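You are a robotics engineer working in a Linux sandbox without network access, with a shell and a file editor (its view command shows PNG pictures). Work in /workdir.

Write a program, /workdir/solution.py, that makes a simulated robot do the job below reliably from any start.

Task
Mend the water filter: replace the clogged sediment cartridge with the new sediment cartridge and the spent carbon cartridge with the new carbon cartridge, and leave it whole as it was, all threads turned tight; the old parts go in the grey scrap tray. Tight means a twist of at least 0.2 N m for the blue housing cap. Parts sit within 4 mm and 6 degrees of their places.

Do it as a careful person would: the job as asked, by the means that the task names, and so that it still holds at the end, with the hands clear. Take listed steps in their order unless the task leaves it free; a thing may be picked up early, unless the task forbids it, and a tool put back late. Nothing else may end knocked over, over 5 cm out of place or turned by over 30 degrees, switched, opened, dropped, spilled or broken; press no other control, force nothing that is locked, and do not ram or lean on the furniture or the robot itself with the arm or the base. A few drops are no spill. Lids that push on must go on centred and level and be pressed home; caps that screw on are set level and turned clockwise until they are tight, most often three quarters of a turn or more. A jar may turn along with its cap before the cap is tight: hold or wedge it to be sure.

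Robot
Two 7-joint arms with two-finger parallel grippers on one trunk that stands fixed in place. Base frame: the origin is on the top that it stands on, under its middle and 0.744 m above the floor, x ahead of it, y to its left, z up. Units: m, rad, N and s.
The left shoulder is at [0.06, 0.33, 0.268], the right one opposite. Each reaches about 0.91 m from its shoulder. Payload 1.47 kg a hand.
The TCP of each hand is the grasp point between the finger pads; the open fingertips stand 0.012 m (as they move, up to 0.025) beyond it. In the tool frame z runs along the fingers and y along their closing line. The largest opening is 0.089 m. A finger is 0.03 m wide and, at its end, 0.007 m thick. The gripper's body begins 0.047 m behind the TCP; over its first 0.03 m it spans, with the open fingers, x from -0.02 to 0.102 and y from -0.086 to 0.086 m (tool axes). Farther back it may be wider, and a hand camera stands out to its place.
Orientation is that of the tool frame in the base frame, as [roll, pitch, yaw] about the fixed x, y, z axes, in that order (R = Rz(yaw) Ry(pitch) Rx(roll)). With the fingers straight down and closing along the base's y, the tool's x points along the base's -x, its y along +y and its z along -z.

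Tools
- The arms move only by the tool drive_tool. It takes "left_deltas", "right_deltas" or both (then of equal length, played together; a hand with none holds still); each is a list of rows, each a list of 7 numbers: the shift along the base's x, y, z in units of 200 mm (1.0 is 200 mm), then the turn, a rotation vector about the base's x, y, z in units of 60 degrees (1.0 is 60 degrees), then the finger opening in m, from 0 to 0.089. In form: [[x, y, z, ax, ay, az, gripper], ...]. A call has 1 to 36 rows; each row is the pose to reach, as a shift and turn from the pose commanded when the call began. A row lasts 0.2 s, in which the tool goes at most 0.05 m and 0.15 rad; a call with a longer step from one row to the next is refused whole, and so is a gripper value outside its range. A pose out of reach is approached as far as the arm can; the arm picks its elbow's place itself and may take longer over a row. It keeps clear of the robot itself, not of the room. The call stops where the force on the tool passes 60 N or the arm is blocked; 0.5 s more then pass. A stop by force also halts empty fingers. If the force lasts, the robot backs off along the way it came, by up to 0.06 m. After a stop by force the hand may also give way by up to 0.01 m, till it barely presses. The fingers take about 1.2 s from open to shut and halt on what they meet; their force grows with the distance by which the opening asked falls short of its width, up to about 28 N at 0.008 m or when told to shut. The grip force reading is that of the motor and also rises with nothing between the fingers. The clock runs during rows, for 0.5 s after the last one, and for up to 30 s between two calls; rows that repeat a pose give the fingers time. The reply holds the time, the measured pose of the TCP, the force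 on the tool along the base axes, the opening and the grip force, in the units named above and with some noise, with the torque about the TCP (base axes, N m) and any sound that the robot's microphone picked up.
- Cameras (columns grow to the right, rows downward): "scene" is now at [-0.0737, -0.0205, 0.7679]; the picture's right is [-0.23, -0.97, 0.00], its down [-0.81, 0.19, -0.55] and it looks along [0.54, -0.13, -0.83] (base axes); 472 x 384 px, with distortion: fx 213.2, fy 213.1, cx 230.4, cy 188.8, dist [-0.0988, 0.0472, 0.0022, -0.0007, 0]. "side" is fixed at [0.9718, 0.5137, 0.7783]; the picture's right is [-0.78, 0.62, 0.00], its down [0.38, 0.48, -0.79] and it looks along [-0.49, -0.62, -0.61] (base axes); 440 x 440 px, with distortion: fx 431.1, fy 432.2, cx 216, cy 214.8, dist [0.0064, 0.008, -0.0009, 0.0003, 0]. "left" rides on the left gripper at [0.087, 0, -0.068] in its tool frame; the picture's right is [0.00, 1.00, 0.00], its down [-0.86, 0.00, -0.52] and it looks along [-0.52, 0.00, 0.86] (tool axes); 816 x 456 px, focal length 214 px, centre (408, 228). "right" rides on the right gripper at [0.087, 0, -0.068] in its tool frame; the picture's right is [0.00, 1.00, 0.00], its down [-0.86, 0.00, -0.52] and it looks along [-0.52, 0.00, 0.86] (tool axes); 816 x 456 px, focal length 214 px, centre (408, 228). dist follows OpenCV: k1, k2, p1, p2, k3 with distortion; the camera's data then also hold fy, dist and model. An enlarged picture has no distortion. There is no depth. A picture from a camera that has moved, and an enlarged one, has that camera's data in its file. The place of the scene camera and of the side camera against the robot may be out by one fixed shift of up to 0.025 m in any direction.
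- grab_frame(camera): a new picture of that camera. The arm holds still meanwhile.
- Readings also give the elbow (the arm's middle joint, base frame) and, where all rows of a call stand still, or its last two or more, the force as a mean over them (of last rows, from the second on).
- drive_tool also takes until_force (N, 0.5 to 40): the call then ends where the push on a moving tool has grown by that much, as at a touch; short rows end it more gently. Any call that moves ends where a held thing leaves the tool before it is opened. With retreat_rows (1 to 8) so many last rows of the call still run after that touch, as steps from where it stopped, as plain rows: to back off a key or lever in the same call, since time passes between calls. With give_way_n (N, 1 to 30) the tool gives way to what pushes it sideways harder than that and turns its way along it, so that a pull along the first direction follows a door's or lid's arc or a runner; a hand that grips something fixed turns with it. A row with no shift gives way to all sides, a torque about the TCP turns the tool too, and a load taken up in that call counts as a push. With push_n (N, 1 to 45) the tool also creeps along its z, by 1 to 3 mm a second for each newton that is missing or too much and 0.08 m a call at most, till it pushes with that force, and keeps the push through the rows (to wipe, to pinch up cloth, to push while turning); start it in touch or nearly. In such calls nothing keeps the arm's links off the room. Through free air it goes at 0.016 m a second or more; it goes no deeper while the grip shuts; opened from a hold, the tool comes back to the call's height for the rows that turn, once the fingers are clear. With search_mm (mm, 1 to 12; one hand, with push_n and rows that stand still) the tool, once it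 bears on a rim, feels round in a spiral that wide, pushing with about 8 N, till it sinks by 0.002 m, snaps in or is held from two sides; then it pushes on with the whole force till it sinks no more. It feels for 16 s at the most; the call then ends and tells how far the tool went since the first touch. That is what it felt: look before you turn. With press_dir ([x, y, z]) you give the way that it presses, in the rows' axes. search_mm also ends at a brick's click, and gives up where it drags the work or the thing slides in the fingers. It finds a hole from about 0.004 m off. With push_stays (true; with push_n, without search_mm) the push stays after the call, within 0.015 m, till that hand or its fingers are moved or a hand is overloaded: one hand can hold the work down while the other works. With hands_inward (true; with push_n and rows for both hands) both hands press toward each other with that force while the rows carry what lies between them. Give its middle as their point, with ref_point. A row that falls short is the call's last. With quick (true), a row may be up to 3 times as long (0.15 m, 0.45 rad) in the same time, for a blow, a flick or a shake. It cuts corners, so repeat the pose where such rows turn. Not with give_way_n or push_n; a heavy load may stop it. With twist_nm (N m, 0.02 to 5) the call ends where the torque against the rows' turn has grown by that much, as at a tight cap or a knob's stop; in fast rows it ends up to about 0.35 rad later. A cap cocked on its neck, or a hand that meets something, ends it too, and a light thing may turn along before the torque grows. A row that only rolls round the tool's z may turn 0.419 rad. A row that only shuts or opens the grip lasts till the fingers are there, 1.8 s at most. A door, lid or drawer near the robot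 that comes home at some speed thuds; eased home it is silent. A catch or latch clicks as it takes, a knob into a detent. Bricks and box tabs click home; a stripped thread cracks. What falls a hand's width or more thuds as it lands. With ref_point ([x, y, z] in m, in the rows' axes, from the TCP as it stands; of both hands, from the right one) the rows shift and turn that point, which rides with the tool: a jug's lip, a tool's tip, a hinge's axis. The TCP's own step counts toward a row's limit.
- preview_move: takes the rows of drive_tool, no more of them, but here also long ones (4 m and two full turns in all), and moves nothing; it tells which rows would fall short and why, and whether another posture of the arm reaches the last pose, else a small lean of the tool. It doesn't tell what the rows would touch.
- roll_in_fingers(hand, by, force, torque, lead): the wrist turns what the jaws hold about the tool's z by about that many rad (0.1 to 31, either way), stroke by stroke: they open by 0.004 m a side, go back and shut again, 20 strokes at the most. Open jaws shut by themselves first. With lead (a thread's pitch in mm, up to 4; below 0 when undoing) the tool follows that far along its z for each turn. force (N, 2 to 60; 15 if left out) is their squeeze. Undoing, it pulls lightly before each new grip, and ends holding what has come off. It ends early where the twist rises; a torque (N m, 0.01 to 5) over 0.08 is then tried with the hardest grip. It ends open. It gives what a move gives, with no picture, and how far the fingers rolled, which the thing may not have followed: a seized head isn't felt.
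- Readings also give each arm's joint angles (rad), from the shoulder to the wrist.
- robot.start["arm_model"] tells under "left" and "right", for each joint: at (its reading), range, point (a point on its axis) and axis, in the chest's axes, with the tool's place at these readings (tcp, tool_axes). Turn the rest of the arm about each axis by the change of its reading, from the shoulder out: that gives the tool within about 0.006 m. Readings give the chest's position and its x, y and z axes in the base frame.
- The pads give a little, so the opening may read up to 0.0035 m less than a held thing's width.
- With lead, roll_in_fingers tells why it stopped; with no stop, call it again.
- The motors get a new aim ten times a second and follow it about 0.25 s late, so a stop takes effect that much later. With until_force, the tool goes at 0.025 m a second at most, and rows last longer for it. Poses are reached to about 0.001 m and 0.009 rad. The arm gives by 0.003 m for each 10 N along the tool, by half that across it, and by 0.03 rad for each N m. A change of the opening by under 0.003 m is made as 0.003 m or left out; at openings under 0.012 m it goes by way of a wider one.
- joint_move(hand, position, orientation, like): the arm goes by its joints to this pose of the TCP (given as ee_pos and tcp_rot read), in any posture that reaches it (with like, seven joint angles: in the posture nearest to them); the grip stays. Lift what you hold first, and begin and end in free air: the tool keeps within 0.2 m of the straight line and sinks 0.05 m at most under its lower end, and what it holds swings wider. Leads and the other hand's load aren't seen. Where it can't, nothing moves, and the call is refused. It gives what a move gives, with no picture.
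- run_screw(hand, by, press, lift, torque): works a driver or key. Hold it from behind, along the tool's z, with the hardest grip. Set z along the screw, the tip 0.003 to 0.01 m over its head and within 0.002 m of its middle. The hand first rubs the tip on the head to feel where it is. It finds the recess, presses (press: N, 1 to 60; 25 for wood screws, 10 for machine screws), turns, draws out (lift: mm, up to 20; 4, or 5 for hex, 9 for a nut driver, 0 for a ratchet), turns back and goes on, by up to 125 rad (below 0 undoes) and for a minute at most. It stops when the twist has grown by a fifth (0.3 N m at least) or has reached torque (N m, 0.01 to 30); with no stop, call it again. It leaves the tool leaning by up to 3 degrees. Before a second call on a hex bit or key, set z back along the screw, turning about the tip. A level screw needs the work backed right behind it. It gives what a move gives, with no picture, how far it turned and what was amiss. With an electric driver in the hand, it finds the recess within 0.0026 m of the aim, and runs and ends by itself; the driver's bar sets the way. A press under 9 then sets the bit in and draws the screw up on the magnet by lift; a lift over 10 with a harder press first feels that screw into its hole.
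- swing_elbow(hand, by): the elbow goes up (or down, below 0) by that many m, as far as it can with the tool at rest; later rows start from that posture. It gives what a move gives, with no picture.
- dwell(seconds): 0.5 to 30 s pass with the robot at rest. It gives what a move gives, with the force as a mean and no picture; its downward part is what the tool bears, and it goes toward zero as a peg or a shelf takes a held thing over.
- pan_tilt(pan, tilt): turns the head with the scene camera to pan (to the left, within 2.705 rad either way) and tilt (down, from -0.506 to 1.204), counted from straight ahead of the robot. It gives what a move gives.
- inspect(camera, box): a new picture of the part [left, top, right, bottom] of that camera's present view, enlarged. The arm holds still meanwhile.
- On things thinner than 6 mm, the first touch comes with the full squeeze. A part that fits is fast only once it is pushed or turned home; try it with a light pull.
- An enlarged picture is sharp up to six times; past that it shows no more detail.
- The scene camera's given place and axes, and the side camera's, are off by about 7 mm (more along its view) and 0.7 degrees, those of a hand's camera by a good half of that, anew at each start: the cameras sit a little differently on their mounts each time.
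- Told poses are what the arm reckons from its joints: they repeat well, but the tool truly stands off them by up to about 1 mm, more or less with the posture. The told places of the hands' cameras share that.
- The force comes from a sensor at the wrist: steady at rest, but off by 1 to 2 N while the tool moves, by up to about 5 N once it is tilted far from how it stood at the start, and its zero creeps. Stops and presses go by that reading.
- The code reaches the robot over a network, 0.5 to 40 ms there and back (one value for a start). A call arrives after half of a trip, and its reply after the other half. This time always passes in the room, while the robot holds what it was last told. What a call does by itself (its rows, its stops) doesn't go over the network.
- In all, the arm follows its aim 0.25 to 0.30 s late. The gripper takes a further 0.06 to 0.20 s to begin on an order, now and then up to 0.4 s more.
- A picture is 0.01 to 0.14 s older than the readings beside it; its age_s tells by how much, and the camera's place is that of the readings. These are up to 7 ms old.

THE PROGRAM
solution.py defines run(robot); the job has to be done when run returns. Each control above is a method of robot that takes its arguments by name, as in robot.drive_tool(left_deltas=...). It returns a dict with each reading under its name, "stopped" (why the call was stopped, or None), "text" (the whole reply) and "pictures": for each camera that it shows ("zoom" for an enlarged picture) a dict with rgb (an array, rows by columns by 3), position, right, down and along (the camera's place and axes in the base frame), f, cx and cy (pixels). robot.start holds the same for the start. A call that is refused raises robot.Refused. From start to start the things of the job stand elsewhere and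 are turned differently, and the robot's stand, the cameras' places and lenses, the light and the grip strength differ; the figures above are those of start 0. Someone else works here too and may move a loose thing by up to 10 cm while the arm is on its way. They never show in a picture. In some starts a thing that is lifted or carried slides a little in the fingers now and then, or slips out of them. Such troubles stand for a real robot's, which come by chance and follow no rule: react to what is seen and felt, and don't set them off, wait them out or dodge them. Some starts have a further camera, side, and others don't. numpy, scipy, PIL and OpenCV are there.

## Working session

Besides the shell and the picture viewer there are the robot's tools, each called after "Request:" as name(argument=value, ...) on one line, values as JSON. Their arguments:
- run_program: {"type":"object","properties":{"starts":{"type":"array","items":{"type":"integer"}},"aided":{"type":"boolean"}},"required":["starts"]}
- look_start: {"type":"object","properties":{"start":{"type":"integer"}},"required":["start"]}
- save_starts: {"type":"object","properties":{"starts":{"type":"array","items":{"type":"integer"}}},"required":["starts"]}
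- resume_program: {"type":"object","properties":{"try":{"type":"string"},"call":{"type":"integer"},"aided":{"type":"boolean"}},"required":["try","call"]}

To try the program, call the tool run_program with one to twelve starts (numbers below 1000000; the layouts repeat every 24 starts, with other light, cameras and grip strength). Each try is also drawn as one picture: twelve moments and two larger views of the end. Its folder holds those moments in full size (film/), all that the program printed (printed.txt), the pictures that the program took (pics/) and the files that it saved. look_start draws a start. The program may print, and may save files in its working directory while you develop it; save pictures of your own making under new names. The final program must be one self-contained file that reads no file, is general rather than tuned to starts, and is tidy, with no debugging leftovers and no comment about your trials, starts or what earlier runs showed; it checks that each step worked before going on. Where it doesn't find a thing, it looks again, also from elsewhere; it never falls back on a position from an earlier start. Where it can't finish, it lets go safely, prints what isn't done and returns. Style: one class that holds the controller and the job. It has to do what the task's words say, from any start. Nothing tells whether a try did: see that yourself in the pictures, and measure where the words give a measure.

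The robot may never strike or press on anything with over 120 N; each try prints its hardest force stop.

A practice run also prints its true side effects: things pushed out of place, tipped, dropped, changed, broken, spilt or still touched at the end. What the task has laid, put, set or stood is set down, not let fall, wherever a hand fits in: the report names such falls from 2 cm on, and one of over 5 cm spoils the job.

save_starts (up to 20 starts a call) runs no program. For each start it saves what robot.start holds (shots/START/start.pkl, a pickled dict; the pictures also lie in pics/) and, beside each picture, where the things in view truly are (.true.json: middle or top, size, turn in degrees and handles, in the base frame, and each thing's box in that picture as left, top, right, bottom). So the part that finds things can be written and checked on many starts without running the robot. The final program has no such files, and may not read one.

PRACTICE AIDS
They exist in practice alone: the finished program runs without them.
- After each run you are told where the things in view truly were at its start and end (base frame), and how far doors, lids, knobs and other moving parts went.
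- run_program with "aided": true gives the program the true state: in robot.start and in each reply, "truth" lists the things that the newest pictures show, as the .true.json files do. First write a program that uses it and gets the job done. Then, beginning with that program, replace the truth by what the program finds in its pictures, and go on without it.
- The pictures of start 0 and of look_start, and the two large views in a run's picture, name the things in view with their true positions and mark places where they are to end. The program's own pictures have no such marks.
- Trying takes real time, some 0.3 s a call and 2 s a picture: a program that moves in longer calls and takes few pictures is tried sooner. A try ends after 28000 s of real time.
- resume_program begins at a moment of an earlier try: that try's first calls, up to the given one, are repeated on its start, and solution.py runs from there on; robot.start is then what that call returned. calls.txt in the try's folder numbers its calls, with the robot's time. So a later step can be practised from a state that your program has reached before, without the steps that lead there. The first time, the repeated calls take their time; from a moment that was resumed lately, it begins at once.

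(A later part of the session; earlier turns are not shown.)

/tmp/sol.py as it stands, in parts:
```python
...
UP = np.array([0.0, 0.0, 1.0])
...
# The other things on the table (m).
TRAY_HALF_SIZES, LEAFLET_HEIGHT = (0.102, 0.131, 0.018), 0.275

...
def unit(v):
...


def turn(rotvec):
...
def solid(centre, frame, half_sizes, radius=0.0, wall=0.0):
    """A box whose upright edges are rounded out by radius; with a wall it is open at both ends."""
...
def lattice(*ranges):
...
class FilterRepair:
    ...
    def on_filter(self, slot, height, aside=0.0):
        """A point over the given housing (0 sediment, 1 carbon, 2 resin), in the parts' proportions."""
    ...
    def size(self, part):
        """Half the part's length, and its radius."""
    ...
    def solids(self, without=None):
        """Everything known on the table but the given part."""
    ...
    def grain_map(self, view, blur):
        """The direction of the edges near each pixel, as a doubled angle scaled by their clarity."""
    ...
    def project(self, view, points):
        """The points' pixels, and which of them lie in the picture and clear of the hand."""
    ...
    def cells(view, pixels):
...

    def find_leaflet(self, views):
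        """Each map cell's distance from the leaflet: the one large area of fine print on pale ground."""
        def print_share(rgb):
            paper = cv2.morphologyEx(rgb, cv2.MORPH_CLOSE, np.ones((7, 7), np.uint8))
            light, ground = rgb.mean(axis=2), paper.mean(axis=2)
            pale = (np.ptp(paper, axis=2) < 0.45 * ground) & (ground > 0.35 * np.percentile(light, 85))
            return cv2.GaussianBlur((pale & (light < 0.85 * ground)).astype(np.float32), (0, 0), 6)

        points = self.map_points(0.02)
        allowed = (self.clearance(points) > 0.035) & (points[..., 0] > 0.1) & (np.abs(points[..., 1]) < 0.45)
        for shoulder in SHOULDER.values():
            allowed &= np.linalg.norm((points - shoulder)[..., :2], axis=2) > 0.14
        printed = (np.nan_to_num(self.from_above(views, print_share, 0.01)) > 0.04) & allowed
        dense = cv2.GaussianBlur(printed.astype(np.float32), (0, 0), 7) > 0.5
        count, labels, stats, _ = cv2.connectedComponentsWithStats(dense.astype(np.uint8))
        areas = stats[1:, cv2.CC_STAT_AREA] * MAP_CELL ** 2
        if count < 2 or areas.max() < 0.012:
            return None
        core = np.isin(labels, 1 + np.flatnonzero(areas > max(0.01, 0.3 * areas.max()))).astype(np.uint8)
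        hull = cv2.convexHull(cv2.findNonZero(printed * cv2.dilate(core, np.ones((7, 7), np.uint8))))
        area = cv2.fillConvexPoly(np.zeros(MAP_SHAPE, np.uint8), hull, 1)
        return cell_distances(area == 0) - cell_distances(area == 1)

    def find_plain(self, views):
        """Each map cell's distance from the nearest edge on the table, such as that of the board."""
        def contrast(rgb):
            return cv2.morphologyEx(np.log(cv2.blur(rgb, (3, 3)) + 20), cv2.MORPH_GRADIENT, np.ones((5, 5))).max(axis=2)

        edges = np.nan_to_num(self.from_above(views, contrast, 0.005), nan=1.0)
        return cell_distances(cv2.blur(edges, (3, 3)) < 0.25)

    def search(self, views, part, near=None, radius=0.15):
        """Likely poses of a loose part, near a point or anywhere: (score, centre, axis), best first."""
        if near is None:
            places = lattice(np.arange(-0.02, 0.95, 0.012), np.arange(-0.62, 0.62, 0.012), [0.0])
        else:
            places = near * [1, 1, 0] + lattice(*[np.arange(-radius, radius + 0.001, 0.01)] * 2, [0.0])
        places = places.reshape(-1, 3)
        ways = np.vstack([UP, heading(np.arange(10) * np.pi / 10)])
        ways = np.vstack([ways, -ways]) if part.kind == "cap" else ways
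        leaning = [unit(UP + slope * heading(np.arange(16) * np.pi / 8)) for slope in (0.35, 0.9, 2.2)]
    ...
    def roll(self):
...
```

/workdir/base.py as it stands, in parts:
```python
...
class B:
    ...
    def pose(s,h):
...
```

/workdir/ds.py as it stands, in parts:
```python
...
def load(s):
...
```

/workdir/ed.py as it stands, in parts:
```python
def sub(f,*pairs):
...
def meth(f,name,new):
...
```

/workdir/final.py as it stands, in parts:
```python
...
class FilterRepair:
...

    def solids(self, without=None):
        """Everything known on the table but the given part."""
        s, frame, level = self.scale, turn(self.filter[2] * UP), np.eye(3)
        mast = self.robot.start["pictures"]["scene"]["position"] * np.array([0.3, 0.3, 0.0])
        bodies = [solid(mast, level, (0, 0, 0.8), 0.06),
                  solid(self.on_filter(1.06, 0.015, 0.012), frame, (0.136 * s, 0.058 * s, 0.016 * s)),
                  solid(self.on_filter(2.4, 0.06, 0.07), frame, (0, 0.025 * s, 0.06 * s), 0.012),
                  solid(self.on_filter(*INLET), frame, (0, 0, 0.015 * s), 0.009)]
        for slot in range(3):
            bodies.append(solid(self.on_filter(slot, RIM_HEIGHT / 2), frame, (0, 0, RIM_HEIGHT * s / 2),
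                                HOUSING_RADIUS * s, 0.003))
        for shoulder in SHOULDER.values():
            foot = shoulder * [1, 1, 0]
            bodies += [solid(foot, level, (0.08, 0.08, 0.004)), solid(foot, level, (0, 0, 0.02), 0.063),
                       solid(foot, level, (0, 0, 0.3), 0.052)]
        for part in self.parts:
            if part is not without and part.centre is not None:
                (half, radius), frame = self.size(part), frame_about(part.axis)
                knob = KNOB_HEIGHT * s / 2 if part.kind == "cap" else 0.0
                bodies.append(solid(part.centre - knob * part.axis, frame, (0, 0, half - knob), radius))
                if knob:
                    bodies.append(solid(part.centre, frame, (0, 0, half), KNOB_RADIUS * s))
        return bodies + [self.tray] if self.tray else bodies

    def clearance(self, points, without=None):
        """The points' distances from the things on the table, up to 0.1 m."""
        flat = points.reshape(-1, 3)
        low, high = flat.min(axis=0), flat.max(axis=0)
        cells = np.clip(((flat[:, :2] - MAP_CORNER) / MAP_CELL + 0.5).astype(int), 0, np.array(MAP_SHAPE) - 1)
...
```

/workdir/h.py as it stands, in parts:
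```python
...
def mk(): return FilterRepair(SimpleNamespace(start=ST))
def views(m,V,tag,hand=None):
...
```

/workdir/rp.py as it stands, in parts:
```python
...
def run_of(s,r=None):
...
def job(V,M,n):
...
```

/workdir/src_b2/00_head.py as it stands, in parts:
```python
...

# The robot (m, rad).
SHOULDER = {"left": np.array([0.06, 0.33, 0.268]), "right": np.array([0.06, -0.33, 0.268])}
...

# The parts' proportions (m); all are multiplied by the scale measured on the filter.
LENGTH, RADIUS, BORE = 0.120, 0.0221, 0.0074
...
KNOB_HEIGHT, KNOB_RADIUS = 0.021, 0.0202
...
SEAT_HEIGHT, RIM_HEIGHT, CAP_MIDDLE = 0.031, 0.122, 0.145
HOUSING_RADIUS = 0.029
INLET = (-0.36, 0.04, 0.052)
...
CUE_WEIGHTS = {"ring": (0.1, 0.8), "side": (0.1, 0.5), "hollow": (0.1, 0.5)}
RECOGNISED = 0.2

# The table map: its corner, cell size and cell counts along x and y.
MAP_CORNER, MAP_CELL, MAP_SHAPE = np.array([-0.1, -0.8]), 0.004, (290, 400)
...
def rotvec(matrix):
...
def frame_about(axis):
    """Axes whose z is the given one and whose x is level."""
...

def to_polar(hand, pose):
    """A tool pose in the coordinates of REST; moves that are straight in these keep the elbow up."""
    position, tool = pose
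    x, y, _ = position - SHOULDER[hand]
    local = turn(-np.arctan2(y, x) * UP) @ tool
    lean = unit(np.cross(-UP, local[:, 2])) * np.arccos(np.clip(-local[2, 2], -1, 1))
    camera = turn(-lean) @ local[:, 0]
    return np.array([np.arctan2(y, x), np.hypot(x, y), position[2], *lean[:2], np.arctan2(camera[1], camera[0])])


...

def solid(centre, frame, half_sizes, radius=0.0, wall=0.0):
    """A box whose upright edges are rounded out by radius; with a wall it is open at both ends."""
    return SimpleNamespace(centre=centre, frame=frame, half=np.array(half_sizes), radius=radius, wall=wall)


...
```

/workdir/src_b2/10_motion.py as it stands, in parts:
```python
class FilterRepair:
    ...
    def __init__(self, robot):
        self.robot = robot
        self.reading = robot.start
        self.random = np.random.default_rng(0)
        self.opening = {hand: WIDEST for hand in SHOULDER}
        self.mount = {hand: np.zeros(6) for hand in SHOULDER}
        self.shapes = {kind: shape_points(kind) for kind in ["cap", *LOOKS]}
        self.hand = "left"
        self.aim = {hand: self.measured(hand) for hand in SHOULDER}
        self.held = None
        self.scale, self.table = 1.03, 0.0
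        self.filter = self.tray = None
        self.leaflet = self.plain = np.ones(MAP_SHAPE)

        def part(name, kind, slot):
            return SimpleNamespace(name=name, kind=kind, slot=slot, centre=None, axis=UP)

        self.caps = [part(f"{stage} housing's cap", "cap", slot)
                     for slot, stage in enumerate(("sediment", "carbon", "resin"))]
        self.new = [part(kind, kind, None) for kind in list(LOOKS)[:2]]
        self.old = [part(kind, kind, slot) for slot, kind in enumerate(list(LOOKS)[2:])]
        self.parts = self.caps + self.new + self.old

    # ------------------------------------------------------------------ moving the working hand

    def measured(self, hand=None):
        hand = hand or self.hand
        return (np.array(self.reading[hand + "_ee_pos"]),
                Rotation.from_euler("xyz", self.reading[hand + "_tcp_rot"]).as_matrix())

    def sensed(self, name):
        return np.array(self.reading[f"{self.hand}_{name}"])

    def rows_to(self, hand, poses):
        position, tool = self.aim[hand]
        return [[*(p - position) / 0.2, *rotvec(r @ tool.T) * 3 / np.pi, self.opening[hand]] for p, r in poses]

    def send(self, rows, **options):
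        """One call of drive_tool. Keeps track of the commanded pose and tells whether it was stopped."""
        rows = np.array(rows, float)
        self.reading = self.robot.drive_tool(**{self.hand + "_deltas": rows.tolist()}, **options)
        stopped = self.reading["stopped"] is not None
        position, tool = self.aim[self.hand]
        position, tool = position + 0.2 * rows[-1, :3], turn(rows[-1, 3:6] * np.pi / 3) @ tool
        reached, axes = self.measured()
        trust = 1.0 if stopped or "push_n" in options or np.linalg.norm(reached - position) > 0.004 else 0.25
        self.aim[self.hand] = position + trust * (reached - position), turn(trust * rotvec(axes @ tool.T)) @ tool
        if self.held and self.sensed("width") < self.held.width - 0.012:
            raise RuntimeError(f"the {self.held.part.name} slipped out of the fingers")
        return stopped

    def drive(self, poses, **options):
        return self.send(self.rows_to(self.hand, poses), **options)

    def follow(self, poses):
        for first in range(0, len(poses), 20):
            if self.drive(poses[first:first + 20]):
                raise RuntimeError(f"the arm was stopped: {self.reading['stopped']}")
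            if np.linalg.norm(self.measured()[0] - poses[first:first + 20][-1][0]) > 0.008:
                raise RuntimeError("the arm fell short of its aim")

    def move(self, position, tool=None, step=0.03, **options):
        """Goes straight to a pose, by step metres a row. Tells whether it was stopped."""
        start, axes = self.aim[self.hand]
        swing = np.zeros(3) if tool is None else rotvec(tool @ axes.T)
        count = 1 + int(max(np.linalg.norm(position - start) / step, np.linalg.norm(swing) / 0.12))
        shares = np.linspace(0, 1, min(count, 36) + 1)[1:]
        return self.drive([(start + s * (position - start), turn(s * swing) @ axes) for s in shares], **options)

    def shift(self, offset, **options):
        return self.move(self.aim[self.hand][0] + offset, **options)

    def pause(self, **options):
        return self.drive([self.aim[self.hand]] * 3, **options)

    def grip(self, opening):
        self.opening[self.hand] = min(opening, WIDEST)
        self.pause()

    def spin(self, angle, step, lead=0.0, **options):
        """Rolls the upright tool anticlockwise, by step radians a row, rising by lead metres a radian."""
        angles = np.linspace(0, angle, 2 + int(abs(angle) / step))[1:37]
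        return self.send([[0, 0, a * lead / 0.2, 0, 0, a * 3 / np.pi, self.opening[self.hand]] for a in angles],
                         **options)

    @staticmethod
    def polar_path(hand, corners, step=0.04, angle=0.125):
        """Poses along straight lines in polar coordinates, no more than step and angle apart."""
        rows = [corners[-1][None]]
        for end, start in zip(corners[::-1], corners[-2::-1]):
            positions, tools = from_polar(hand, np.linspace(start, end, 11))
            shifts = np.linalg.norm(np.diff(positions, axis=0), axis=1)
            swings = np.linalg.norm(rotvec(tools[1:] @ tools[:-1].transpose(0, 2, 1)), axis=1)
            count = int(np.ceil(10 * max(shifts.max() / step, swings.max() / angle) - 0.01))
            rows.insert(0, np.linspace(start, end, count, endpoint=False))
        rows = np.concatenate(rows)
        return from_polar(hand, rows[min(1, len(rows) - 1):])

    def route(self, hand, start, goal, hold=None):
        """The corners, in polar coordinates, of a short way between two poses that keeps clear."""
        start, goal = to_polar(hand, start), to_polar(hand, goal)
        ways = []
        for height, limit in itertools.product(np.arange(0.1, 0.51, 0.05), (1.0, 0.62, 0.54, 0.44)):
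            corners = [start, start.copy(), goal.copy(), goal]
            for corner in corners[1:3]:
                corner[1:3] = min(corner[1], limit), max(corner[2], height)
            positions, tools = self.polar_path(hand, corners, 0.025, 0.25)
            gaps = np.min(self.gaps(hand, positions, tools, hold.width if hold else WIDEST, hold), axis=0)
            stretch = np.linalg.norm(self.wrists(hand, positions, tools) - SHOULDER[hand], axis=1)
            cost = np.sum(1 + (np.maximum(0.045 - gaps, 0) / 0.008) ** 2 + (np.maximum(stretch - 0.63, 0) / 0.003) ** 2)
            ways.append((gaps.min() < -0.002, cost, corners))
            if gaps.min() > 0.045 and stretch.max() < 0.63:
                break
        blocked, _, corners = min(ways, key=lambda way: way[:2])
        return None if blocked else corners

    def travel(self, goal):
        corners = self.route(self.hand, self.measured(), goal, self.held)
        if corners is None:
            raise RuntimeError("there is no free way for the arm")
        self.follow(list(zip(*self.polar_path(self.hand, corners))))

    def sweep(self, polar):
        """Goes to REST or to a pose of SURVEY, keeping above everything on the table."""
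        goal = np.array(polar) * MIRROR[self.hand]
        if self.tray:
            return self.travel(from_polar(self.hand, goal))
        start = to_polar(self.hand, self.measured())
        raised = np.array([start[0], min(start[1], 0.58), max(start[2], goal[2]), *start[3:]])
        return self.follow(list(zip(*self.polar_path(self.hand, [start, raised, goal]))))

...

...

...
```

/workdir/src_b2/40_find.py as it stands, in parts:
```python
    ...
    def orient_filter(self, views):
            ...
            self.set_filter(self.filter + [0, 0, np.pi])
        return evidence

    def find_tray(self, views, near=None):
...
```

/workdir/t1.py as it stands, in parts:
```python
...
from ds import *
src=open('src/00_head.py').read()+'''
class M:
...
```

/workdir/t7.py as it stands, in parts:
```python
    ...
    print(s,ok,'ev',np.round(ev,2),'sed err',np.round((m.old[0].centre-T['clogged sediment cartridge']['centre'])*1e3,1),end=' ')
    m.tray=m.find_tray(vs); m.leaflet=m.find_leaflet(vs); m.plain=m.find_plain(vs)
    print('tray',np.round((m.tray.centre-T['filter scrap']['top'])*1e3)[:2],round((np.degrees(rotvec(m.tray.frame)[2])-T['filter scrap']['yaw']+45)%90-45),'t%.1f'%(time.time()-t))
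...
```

```bash
cd /workdir && cat ds.py t7.py | head -50; ls data | tr '\n' ' '; python3 - <<'E'
from ed import *
sub('00','TRAY_HALF_SIZES, LEAFLET_HEIGHT = (0.102, 0.131, 0.018), 0.275','TRAY_HALF_SIZES, LEAFLET_HALF_SIZES = (0.102, 0.131, 0.018), (0.21, 0.149, 0.004)')
meth('40','find_leaflet','''
    def find_leaflet(self, views):
        """The leaflet is a sloping sheet of fine print on pale ground. Returns it and its prop, as solids."""
        def print_share(rgb):
            paper = cv2.morphologyEx(rgb, cv2.MORPH_CLOSE, np.ones((7, 7), np.uint8))
            light, ground = rgb.mean(axis=2), paper.mean(axis=2)
            pale = (np.ptp(paper, axis=2) < 0.45 * ground) & (ground > 0.35 * np.percentile(light, 85))
            return np.minimum(cv2.GaussianBlur((pale & (light < 0.85 * ground)).astype(np.float32), (0, 0), 5) / 0.1, 1)

        def sheets(poses):
            frames = turn(poses[:, 2:3] * UP) @ turn(poses[:, 3:] * [1, 0, 0])
            return np.column_stack([poses[:, :2], self.table + LEAFLET_HALF_SIZES[1] * frames[:, 2, 1]]), frames

        def score_at(poses, blur):
            centres, frames = sheets(poses)
            points = (centres[:, None] + samples.reshape(-1, 3) @ frames.transpose(0, 2, 1)).astype(np.float32)
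            totals, counts = 0.0, 30.0
            for view, printed in zip(views, prints):
                pixels, seen = self.project(view, points.reshape(-1, *samples.shape))
                rows, columns = self.cells(view, pixels)
                fits, (dx, dy) = printed[rows, columns], np.moveaxis(unit(np.gradient(pixels[:, 0], axis=2)), -1, 0)
                cos, sin = self.grain_map(view, blur)[:, rows[:, 0], columns[:, 0]]
                fits[:, 0] = cos * (dx * dx - dy * dy) + sin * 2 * dx * dy
                totals, counts = totals + np.sum(fits * seen, axis=(2, 3)), counts + np.sum(seen, axis=(2, 3))
            return totals / counts @ weights

        corners = np.array([[1, 1, 0], [-1, 1, 0], [-1, -1, 0], [1, -1, 0]]) * LEAFLET_HALF_SIZES
        border = np.linspace(corners, np.roll(corners, 1, axis=0), 8, axis=1)[:, 1:-1]
        sizes, weights = np.array([(1.0, 1.5), (0.4, 0.4), (0.8, 0.6), (1.3, -0.7)]).T
        samples, prints = sizes[:, None, None, None] * border, [print_share(view.rgb) for view in views]
        poses = lattice(np.arange(0.1, 0.8, 0.05), np.arange(-0.4, 0.41, 0.05), np.arange(20) * np.pi / 10, [0.4, 1.1])
        poses = poses.reshape(-1, 4)
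        for spread, blur in ((0.02, 7.6), (0.012, 7.6), (0.008, 7.6), (0.005, 3.375), (0.003, 3.375), (0.002, 1.5)):
            best = poses[np.argsort(-score_at(poses, blur))[:12]]
            poses = np.vstack([best, np.repeat(best, 60, axis=0) + self.random.normal(0, spread, (720, 4)) * [1, 1, 5, 7]])
        score = score_at(poses, 1.5)
        if score.max() < 0.6:
            return []
        centre, frame = (a[np.argmax(score)] for a in sheets(poses))
        back = unit(frame[:, 1] * [1, 1, 0])
        prop = centre * [1, 1, 0] + 0.065 * back + self.table * UP
        return [solid(centre, frame, LEAFLET_HALF_SIZES, 0.005),
                solid(prop, np.column_stack([frame[:, 0], back, UP]), (0.13, 0.06, centre[2] - self.table))]
''')
E
cat > t14.py <<'E'
from h import *
import json
def true_leaf(s):
    for f in sorted(glob.glob(f'/workdir/shots/{s}/pics/*.true.json')):
        t=json.load(open(f)); t=t if isinstance(t,list) else t.get('things',t)
        l=[x for x in t if 'leaflet' in x['name']]
        if l: return l[0]
for s in sys.argv[1:]:
    V,T=load(s); m=mk(); m.table=-0.005; vs=views(m,V,'survey'); t=time.time(); r=m.find_leaflet(vs); L=true_leaf(s)
    if not r: print(s,'none'); continue
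    R=turn(np.radians(L['yaw'])*UP); b=r[0]
    print(s,len(vs),((b.centre-L['centre'])@R).round(3),'yaw %.0f slope %.2f'%((np.degrees(np.arctan2(b.frame[1,0],b.frame[0,0]))-L['yaw']+180)%360-180,np.arcsin(b.frame[2,1])),'%.1fs'%(time.time()-t))
E
python3 t14.py $(ls data | sed 's/.pkl//' | sort -n)
```

```text
import pickle,cv2,numpy as np,glob
ALL=sorted(int(f[5:-4]) for f in glob.glob('data/*.pkl'))
def load(s):
    V,T=pickle.load(open(f'data/{s}.pkl','rb'))
    for v in V: v['pic']['rgb']=cv2.imdecode(v['pic'].pop('png'),1)
    return V,T
def tile(ims,cols,out,sc=1):
    ims=[cv2.resize(i,None,fx=sc,fy=sc,interpolation=cv2.INTER_AREA) for i in ims]
    ims=[np.dstack([i]*3) if i.ndim==2 else i for i in ims]
    H=max(i.shape[0] for i in ims); W=max(i.shape[1] for i in ims); o=[]
    for i in ims:
        c=np.zeros((H,W,3),np.uint8); c[:i.shape[0],:i.shape[1]]=i; o.append(c)
    while len(o)%cols: o.append(o[0]*0)
    cv2.imwrite(out,np.vstack([np.hstack(o[i:i+cols]) for i in range(0,len(o),cols)])[:,:,::-1])
from h import *
ims=[]
for s in ALL:
    V,T=load(s); m=mk(); t=time.time(); vs=views(m,V,'survey')
    ok=m.calibrate(vs); ev=m.orient_filter(vs)
    print(s,ok,'ev',np.round(ev,2),'sed err',np.round((m.old[0].centre-T['clogged sediment cartridge']['centre'])*1e3,1),end=' ')
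    m.tray=m.find_tray(vs); m.leaflet=m.find_leaflet(vs); m.plain=m.find_plain(vs)
    print('tray',np.round((m.tray.centre-T['filter scrap']['top'])*1e3)[:2],round((np.degrees(rotvec(m.tray.frame)[2])-T['filter scrap']['yaw']+45)%90-45),'t%.1f'%(time.time()-t))
    for p in m.new[::-1]:
        t=time.time(); F=m.search(vs,p); tc=np.array(T[p.name]['centre'])
        print('   ',p.name[4:7],' '.join('%.2f(%d)'%(f[0],np.linalg.norm(f[1]-tc)*1e3) for f in F[:5]),'t%.1f'%(time.time()-t),end=' | ')
        cv=views(m,V,p.name[4:7]); t=time.time(); F=m.search(cv,p,tc+[.03,.02,0]); p.centre,p.axis=F[0][1:]
        q=m.polish(cv,p)
        print(' '.join('%.2f(%d)'%(f[0],np.linalg.norm(f[1]-tc)*1e3) for f in [F[0]]+[f for f in F if np.linalg.norm(f[1]-F[0][1])>.015][:1]),'q%.2f'%q,np.round((p.centre-tc)*1e3,1),'tilt %d/%.1f'%(T[p.name]['tilt'],np.degrees(np.arccos(p.axis[2]))),'t%.1f'%(time.time()-t))
    im=np.dstack([np.nan_to_num(m.from_above(vs,lambda r:r[...,k].copy(),0.035)) for k in range(3)])
    c=m.clearance(m.map_points(0.034)); im[np.abs(c)<0.002]=(255,0,0)
    for sp,_ in m.free_spots(m.caps[0],['right'],m.caps[0].centre): cv2.circle(im,tuple(int(v) for v in((sp[:2]-MAP_CORNER)/MAP_CELL)[::-1]),2,(0,0,255),-1)
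    ims.append(im[::-1,::-1].astype(np.uint8))
tile(ims,4,'v/a.png',1.1)
0.pkl 1.pkl 10.pkl 11.pkl 12.pkl 14.pkl 19.pkl 2.pkl 23.pkl 3.pkl 63.pkl 7.pkl cal.pk r20.pk 0 10 [0.001 0.007 0.016] yaw 179 slope 0.67 2.0sTraceback (most recent call last):
  File "/workdir/t14.py", line 9, in <module>
    V,T=load(s); m=mk(); m.table=-0.005; vs=views(m,V,'survey'); t=time.time(); r=m.find_leaflet(vs); L=true_leaf(s)
        ~~~~^^^
  File "/workdir/ds.py", line 4, in load
    V,T=pickle.load(open(f'data/{s}.pkl','rb'))
                    ~~~~^^^^^^^^^^^^^^^^^^^^^^
FileNotFoundError: [Errno 2] No such file or directory: 'data/cal.pk.pkl'
```

```bash
cd /workdir && sed -i 's/^from h import \*/from rp import */; s/V,T=load(s); m=mk(); m.table=-0.005; vs=views(m,V,.survey.);/m,vs=sv(s); s=s.split("@")[0];/' t14.py && cat >> rp.py <<'E'
def sv(s):
    if '@' in s:
        V,M=run_of(*s.split('@')); ns=sorted(V); m=job(V,{},ns[8]); return m,[view(m,V,n) for n in ns[:8]]
    V,T=load(s); m=mk(); m.table=-0.005; return m,views(m,V,'survey')
E
sed -i 's/        if score.max() < 0.6:/        print("%.2f"%score.max(),end=" ")\n        if score.max() < 0.6:/' src/40_find.py
python3 t14.py 0 1 2 3 7 10 11 12 14 19 23 63 0@015 5@015 6@015 9@015 4@014 8@014
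```

```text
1.43 0 10 [0.001 0.007 0.016] yaw 179 slope 0.67 2.1s
1.18 1 10 [ 0.004 -0.019 -0.004] yaw 1 slope 0.99 1.9s
1.24 2 10 [-0.002 -0.016 -0.007] yaw 1 slope 1.01 2.0s
1.24 3 10 [ 0.005 -0.016 -0.006] yaw 1 slope 1.02 2.0s
1.33 7 10 [ 0.004 -0.021 -0.006] yaw -1 slope 1.03 2.0s
1.38 10 10 [-0.003 -0.019 -0.009] yaw 0 slope 1.04 2.0s
1.36 11 10 [ 0.003 -0.023 -0.008] yaw -1 slope 1.00 2.0s
1.34 12 10 [ 0.004 -0.017 -0.008] yaw -0 slope 1.02 2.0s
1.30 14 10 [ 0.006 -0.019 -0.011] yaw -1 slope 1.00 2.0s
1.37 19 10 [ 0.002 -0.021 -0.009] yaw -1 slope 1.03 2.0s
1.47 23 10 [-0.002 -0.019 -0.003] yaw -1 slope 1.05 2.0s
1.31 63 10 [ 0.006 -0.02  -0.   ] yaw -2 slope 1.06 1.9s
1.54 0 8 [0.001 0.008 0.016] yaw -179 slope 0.68 1.6s
1.28 5 8 [ 0.005 -0.016 -0.013] yaw 1 slope 1.00 1.6s
1.32 6 8 [ 0.002 -0.017 -0.005] yaw 0 slope 1.02 1.6s
1.42 9 8 [-0.003 -0.02  -0.003] yaw -0 slope 1.05 1.6s
1.13 4 8 [ 0.006 -0.017 -0.007] yaw 2 slope 1.01 1.5s
1.27 8 8 [-0.    -0.017 -0.005] yaw 2 slope 1.03 1.5s
```

```bash
cd /workdir && sed -i '/print("%.2f"%score.max(),end=" ")/d' src/40_find.py && python3 - <<'E'
from ed import *
import re
sub('40','LEAFLET_HALF_SIZES, 0.005),','LEAFLET_HALF_SIZES, 0.01),','        return evidence\n','')
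s=open('src/00_head.py').read()
a=s.index('# The robot (m, rad).'); b=s.index("# The parts' proportions")
s=s[:a]+'''UP, LEFTWARD = np.array([0.0, 0.0, 1.0]), np.array([0.0, 1.0, 0.0])

# The robot (m, rad). Each link of an arm is a vector in that link's own axes.
SHOULDER = {"left": np.array([0.06, 0.33, 0.268]), "right": np.array([0.06, -0.33, 0.268])}
OTHER = {"left": "right", "right": "left"}
JOINT_SIGNS = {"left": np.array([-1, 1, -1, 1, -1, 1, -1]), "right": np.ones(7)}
UPPER_ARM, FOREARM, HAND = np.array([[0.0525, 0, 0.293], [-0.0775, 0, 0.3425], [-0.076, 0, 0.247]])
ARM_RADIUS = 0.048
WIDEST = 0.089
HAND_CAMERA = np.array([0.087, 0.0, -0.068])
FINGERS_DOWN = np.diag([1.0, -1.0, -1.0])

# For each joint, the range that is comfortable and the range that is allowed.
EASY_RANGE = np.array([[-1.6, -1.0, -1.0, 1.2, -2.0, -1.0, -2.0], [1.6, 1.2, 1.0, 2.6, 2.0, 2.1, 2.0]])
FULL_RANGE = np.array([[-2.6, -1.6, -2.0, 0.58, -2.9, -1.55, -2.9], [2.6, 1.7, 2.0, 3.05, 2.9, 2.6, 2.9]])

# Joint angles of either arm: waiting at the side, and looking over the table.
REST = np.array([0.24, -0.37, -0.6, 1.77, -0.2, 1.67, 0.2])
SURVEY = np.array([[0.33, -0.86, -0.35, 2.35, -0.38, 1.29, 0.35], [0.3, 0.05, -0.52, 1.65, 0.03, 1.15, -0.02],
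                   [0.4, 0.0, 0.0, 1.77, 0.0, 0.92, 0.0], [0.85, -0.48, 0.0, 2.06, 0.0, 1.56, 0.0]])

'''+s[b:]
s=s.replace('(0.21, 0.149, 0.004)','(0.21, 0.15, 0.008)')
s=s.replace('RECOGNISED = 0.2\n','RECOGNISED, CERTAIN = 0.22, 0.42\n')
a=s.index('def to_polar'); b=s.index('def solid(')
s=s[:a]+'''def link_frames(angles):
    """The axes of an arm's links, from the shoulder out, for an array of angles for each joint."""
    turns = [turn(angle[:, None] * (LEFTWARD if i % 2 else UP)) for i, angle in enumerate(angles)]
    return list(itertools.accumulate(turns, np.matmul))


def arm_at(hand, joints):
    """For rows of joint angles: the tool's positions, its axes, and the centres of balls that cover the arm."""
    frames, shoulder = link_frames((joints * JOINT_SIGNS[hand]).T), SHOULDER[hand]
    elbow = shoulder + frames[2] @ UPPER_ARM
    balls = [shoulder + frames[1] @ offset for offset in ([0, 0.07, 0], [0, 0.05, 0.08], [0, 0, 0.16], [0, 0, 0.24])]
    balls += [elbow, elbow - 0.06 * frames[3][:, :, 1]]
    balls += [elbow + frames[3] @ (FOREARM * [1, 1, share]) for share in np.linspace(0.2, 1, 5)]
    return elbow + frames[3] @ FOREARM + frames[5] @ HAND, frames[6] * [-1, -1, 1], np.stack(balls, axis=1)


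def joints_for(hand, positions, tools, swivel, bend):
    """Joint angles for tool poses, given the third joint's angle and the sign of the sixth.

    The arm is solved for an assumed place of the wrist, which is then corrected in turn.
    """
    flanges, positions = tools * [-1, -1, 1], positions - SHOULDER[hand]
    upper, fore = np.linalg.norm([UPPER_ARM, FOREARM], axis=1)
    wrist, q3 = positions - HAND[2] * tools[:, :, 2], np.full(len(positions), swivel)
    for _ in range(8):
        q4 = (np.arccos(np.clip((np.sum(wrist ** 2, axis=1) - upper ** 2 - fore ** 2) / (2 * upper * fore), -1, 1))
              + np.arccos(UPPER_ARM @ FOREARM / (upper * fore)))
        x, y, z = turn(swivel * UP) @ (UPPER_ARM + turn(q4[:, None] * LEFTWARD) @ FOREARM).T
        ahead = np.sqrt(np.maximum(wrist[:, 0] ** 2 + wrist[:, 1] ** 2 - y ** 2, 0))
        q1 = np.arctan2(wrist[:, 1], wrist[:, 0]) - np.arctan2(y, ahead)
        q2 = np.arctan2(ahead, wrist[:, 2]) - np.arctan2(x, z)
        rest = link_frames([q1, q2, q3, q4])[3].transpose(0, 2, 1) @ flanges
        q7 = np.arctan2(bend * rest[:, 2, 1], -bend * rest[:, 2, 0])
        wrist = positions - flanges @ turn(-q7[:, None] * UP) @ HAND
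    q5, q6 = np.arctan2(bend * rest[:, 1, 2], bend * rest[:, 0, 2]), bend * np.arccos(np.clip(rest[:, 2, 2], -1, 1))
    return np.column_stack([q1, q2, q3, q4, q5, q6, q7]) * JOINT_SIGNS[hand]


'''+s[b:]
open('src/00_head.py','w').write(s)

s=open('src/10_motion.py').read()
s=s[:s.index('    # ------------------------------------------------------------------ moving')]
s=s.replace('''        self.leaflet = self.plain = np.ones(MAP_SHAPE)
''','''        self.scenery = [solid(np.array([0.6, 0.0, 0.0]), np.eye(3), (0.38, 0.6, 0.26))]
        self.plain = np.ones(MAP_SHAPE)
        self.setbacks = 0
''')
s+='''    # ------------------------------------------------------------------ moving the working hand

    def measured(self, hand=None):
        hand = hand or self.hand
        return (np.array(self.reading[hand + "_ee_pos"]),
                Rotation.from_euler("xyz", self.reading[hand + "_tcp_rot"]).as_matrix())

    def sensed(self, name):
        return np.array(self.reading[f"{self.hand}_{name}"])

    def still_holds(self):
        return self.sensed("width") > self.held.width - 0.012

    def note(self, reading):
        """Takes in the reply to a move, and tells whether the move was stopped."""
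        self.reading = reading
        if reading["stopped"]:
            self.aim[self.hand] = self.measured()
        if self.held and not self.still_holds():
            raise RuntimeError(f"the {self.held.part.name} slipped out of the fingers")
        return bool(reading["stopped"])

    def rows_to(self, poses):
        position, tool = self.aim[self.hand]
        return np.array([[*(p - position) / 0.2, *rotvec(r @ tool.T) * 3 / np.pi, self.opening[self.hand]]
                         for p, r in poses])

    def send(self, rows, **options):
        """One call of drive_tool. Keeps track of the commanded pose, from which the rows count."""
        reading = self.robot.drive_tool(**{self.hand + "_deltas": rows.tolist()}, **options)
        position, tool = self.aim[self.hand]
        self.aim[self.hand] = position + 0.2 * rows[-1, :3], turn(rows[-1, 3:6] * np.pi / 3) @ tool
        return self.note(reading)

    def move(self, position, tool=None, step=0.03, **options):
        """Goes straight to a pose, by step metres a row. Tells whether it was stopped or fell short."""
        start, axes = self.aim[self.hand]
        swing = np.zeros(3) if tool is None else rotvec(tool @ axes.T)
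        count = 1 + int(max(np.linalg.norm(position - start) / step, np.linalg.norm(swing) / 0.12))
        shares = np.linspace(0, 1, min(count, 36) + 1)[1:]
        rows = self.rows_to([(start + share * (position - start), turn(share * swing) @ axes) for share in shares])
        if self.send(rows, **options) or np.linalg.norm(self.measured()[0] - position) > 0.005:
            self.aim[self.hand] = self.measured()
            return True
        return False

    def shift(self, offset, **options):
        return self.move(self.aim[self.hand][0] + offset, **options)

    def grip(self, opening):
        self.opening[self.hand] = min(opening, WIDEST)
        self.send(self.rows_to([self.aim[self.hand]] * 3))

    def spin(self, angle, step, lead=0.0, **options):
        """Rolls the upright tool anticlockwise, by step radians a row, rising by lead metres a radian."""
        angles = np.linspace(0, angle, 2 + int(abs(angle) / step))[1:37]
        rows = [[0, 0, a * lead / 0.2, 0, 0, a * 3 / np.pi, self.opening[self.hand]] for a in angles]
        return self.send(np.array(rows), **options)

    def in_reach(self, pose):
        """Asks the robot whether the hand can go straight to a pose."""
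        return "every row is in reach" in self.robot.preview_move(**{self.hand + "_deltas": self.rows_to([pose]).tolist()})

    def route(self, goal):
        """The joint angles at the corners of a short way to the goal's that keeps clear of things, or None."""
        start, ways = self.sensed("joint angles"), []
        for rises in sorted(itertools.product((0.0, 0.15, 0.3, 0.5, 0.8), repeat=2), key=sum):
            corners = np.array([start, start, goal, goal])
            corners[1:3, 1] = np.maximum(corners[1:3, 1] - rises, FULL_RANGE[0, 1])
            lengths = np.abs(np.diff(corners, axis=0)) @ [0.5, 0.5, 0.4, 0.4, 0.2, 0.25, 0.1]
            path = [np.linspace(a, b, int(length / 0.025) + 2)[1:] for a, b, length in zip(corners, corners[1:], lengths)]
            positions, tools, balls = arm_at(self.hand, np.vstack([start, *path]))
            gaps = np.min([*self.gaps(positions, tools, self.sensed("width"), self.held), self.arm_room(balls[:, 2:])], axis=0)
            cost = np.sum(1 + (np.maximum(0.045 - gaps, 0) / 0.008) ** 2)
            ways.append((gaps.min() < min(0.006, gaps[0] - 0.002), cost, corners))
            if gaps.min() > min(0.045, gaps[0] - 0.001, gaps[-1] - 0.001) > 0.025:
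                break
        blocked, _, corners = min(ways, key=lambda way: way[:2])
        return None if blocked else corners

    def swing_to(self, joints, pose=None):
        """Goes by the joints to a posture, ending at the tool pose if one is given. Tells whether there was a way."""
        corners = self.route(joints)
        if corners is None:
            return False
        hops = np.vstack([np.linspace(a, b, int(np.abs(b - a)[:6].max() / 0.9) + 2)[1:]
                          for a, b in zip(corners, corners[1:]) if np.any(a != b)] or [joints])
        poses = list(zip(*arm_at(self.hand, hops)[:2]))
        for like, (position, tool) in zip(hops, poses[:-1] + [pose or poses[-1]]):
            with warnings.catch_warnings():
                warnings.simplefilter("ignore", UserWarning)
                orientation = Rotation.from_matrix(tool).as_euler("xyz")
            try:
                reading = self.robot.joint_move(hand=self.hand, position=position.tolist(),
                                                orientation=orientation.tolist(), like=like.tolist())
            except self.robot.Refused:
                return False
            self.aim[self.hand] = position, tool
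            if self.note(reading):
                raise RuntimeError(f"the arm was stopped: {reading['stopped']}")
        return True

    def travel(self, pose, *later):
        """Goes to a tool pose, in a posture from which the later poses can be reached on straight lines."""
        joints, costs = self.postures(self.hand, [(position[None], tool[None]) for position, tool in (pose, *later)])
        costs = costs[:, 0] + 0.15 * np.abs(joints[:, 0] - self.sensed("joint angles")).sum(axis=1)
        if not any(self.swing_to(joints[i, 0], pose) for i in np.argsort(costs) if np.isfinite(costs[i])):
            raise RuntimeError("there is no free way for the arm")

    def assume(self, joints):
        if not self.swing_to(joints):
            raise RuntimeError("there is no free way for the arm")

    def use(self, hand):
        """Makes this the working hand; the other one waits at its side."""
        if hand != self.hand:
            self.assume(REST)
            self.hand = hand

'''
open('src/10_motion.py','w').write(s)

meth('20','solids','''
    def solids(self, without=None):
        """Everything known on the table but the given part."""
        s, level = self.scale, np.eye(3)
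        mast = self.robot.start["pictures"]["scene"]["position"] * np.array([0.3, 0.3, 0.0])
        bodies = [solid(mast, level, (0, 0, 0.8), 0.06), *self.scenery]
        for shoulder in SHOULDER.values():
            foot = shoulder * [1, 1, 0]
            bodies += [solid(foot, level, (0.08, 0.08, 0.004)), solid(foot, level, (0, 0, 0.02), 0.063),
                       solid(foot, level, (0, 0, 0.3), 0.052)]
        if self.tray is None:
            return bodies
        frame = turn(self.filter[2] * UP)
        bodies += [self.tray, solid(self.on_filter(1.06, 0.015, 0.012), frame, (0.136 * s, 0.058 * s, 0.016 * s)),
                   solid(self.on_filter(2.4, 0.06, 0.07), frame, (0, 0.025 * s, 0.06 * s), 0.012),
                   solid(self.on_filter(*INLET), frame, (0, 0, 0.015 * s), 0.009)]
        for slot in range(3):
            bodies.append(solid(self.on_filter(slot, RIM_HEIGHT / 2), frame, (0, 0, RIM_HEIGHT * s / 2),
                                HOUSING_RADIUS * s, 0.003))
        for part in self.parts:
            if part is not without and part.centre is not None:
                (half, radius), frame = self.size(part), frame_about(part.axis)
                knob = KNOB_HEIGHT * s / 2 if part.kind == "cap" else 0.0
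                bodies.append(solid(part.centre - knob * part.axis, frame, (0, 0, half - knob), radius))
                if knob:
                    bodies.append(solid(part.centre, frame, (0, 0, half), KNOB_RADIUS * s))
        return bodies
''')
E
python3 - <<'E'
import pickle,glob,numpy as np
for f in sorted(glob.glob('/workdir/shots/*/start.pkl'))[:14]:
    s=pickle.load(open(f,'rb')); print(f.split('/')[3],s['pictures']['scene']['position'],s['head pan, tilt'])
E
python3 rp.py 5@015 2 0.9 $(python3 -c "
from rp import *
V,M=run_of(5,'015');print(sorted(V)[0],sorted(V)[7])")
```

```text
0 [-0.0737 -0.0205  0.7679] [-0.234, 0.988]
1 [-0.0616 -0.0031  0.779 ] [-0.031, 0.871]
10 [-0.0627 -0.0082  0.7779] [-0.086, 0.881]
11 [-0.062   0.0034  0.7785] [0.035, 0.874]
12 [-0.0626 -0.0106  0.7782] [-0.108, 0.878]
13 [-5.230e-02  5.000e-04  7.922e-01] [0.003, 0.742]
14 [-0.0625 -0.0082  0.7782] [-0.084, 0.878]
16 [-0.0814 -0.0312  0.7641] [-0.377, 1.033]
17 [-0.0743 -0.0363  0.7726] [-0.4, 0.937]
18 [-0.0623 -0.0044  0.7781] [-0.045, 0.878]
19 [-0.0685 -0.0057  0.771 ] [-0.063, 0.955]
2 [-0.0607 -0.0035  0.78  ] [-0.035, 0.859]
20 [-0.0641 -0.0132  0.7768] [-0.136, 0.892]
21 [-0.0608 -0.0022  0.7799] [-0.023, 0.86]
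```

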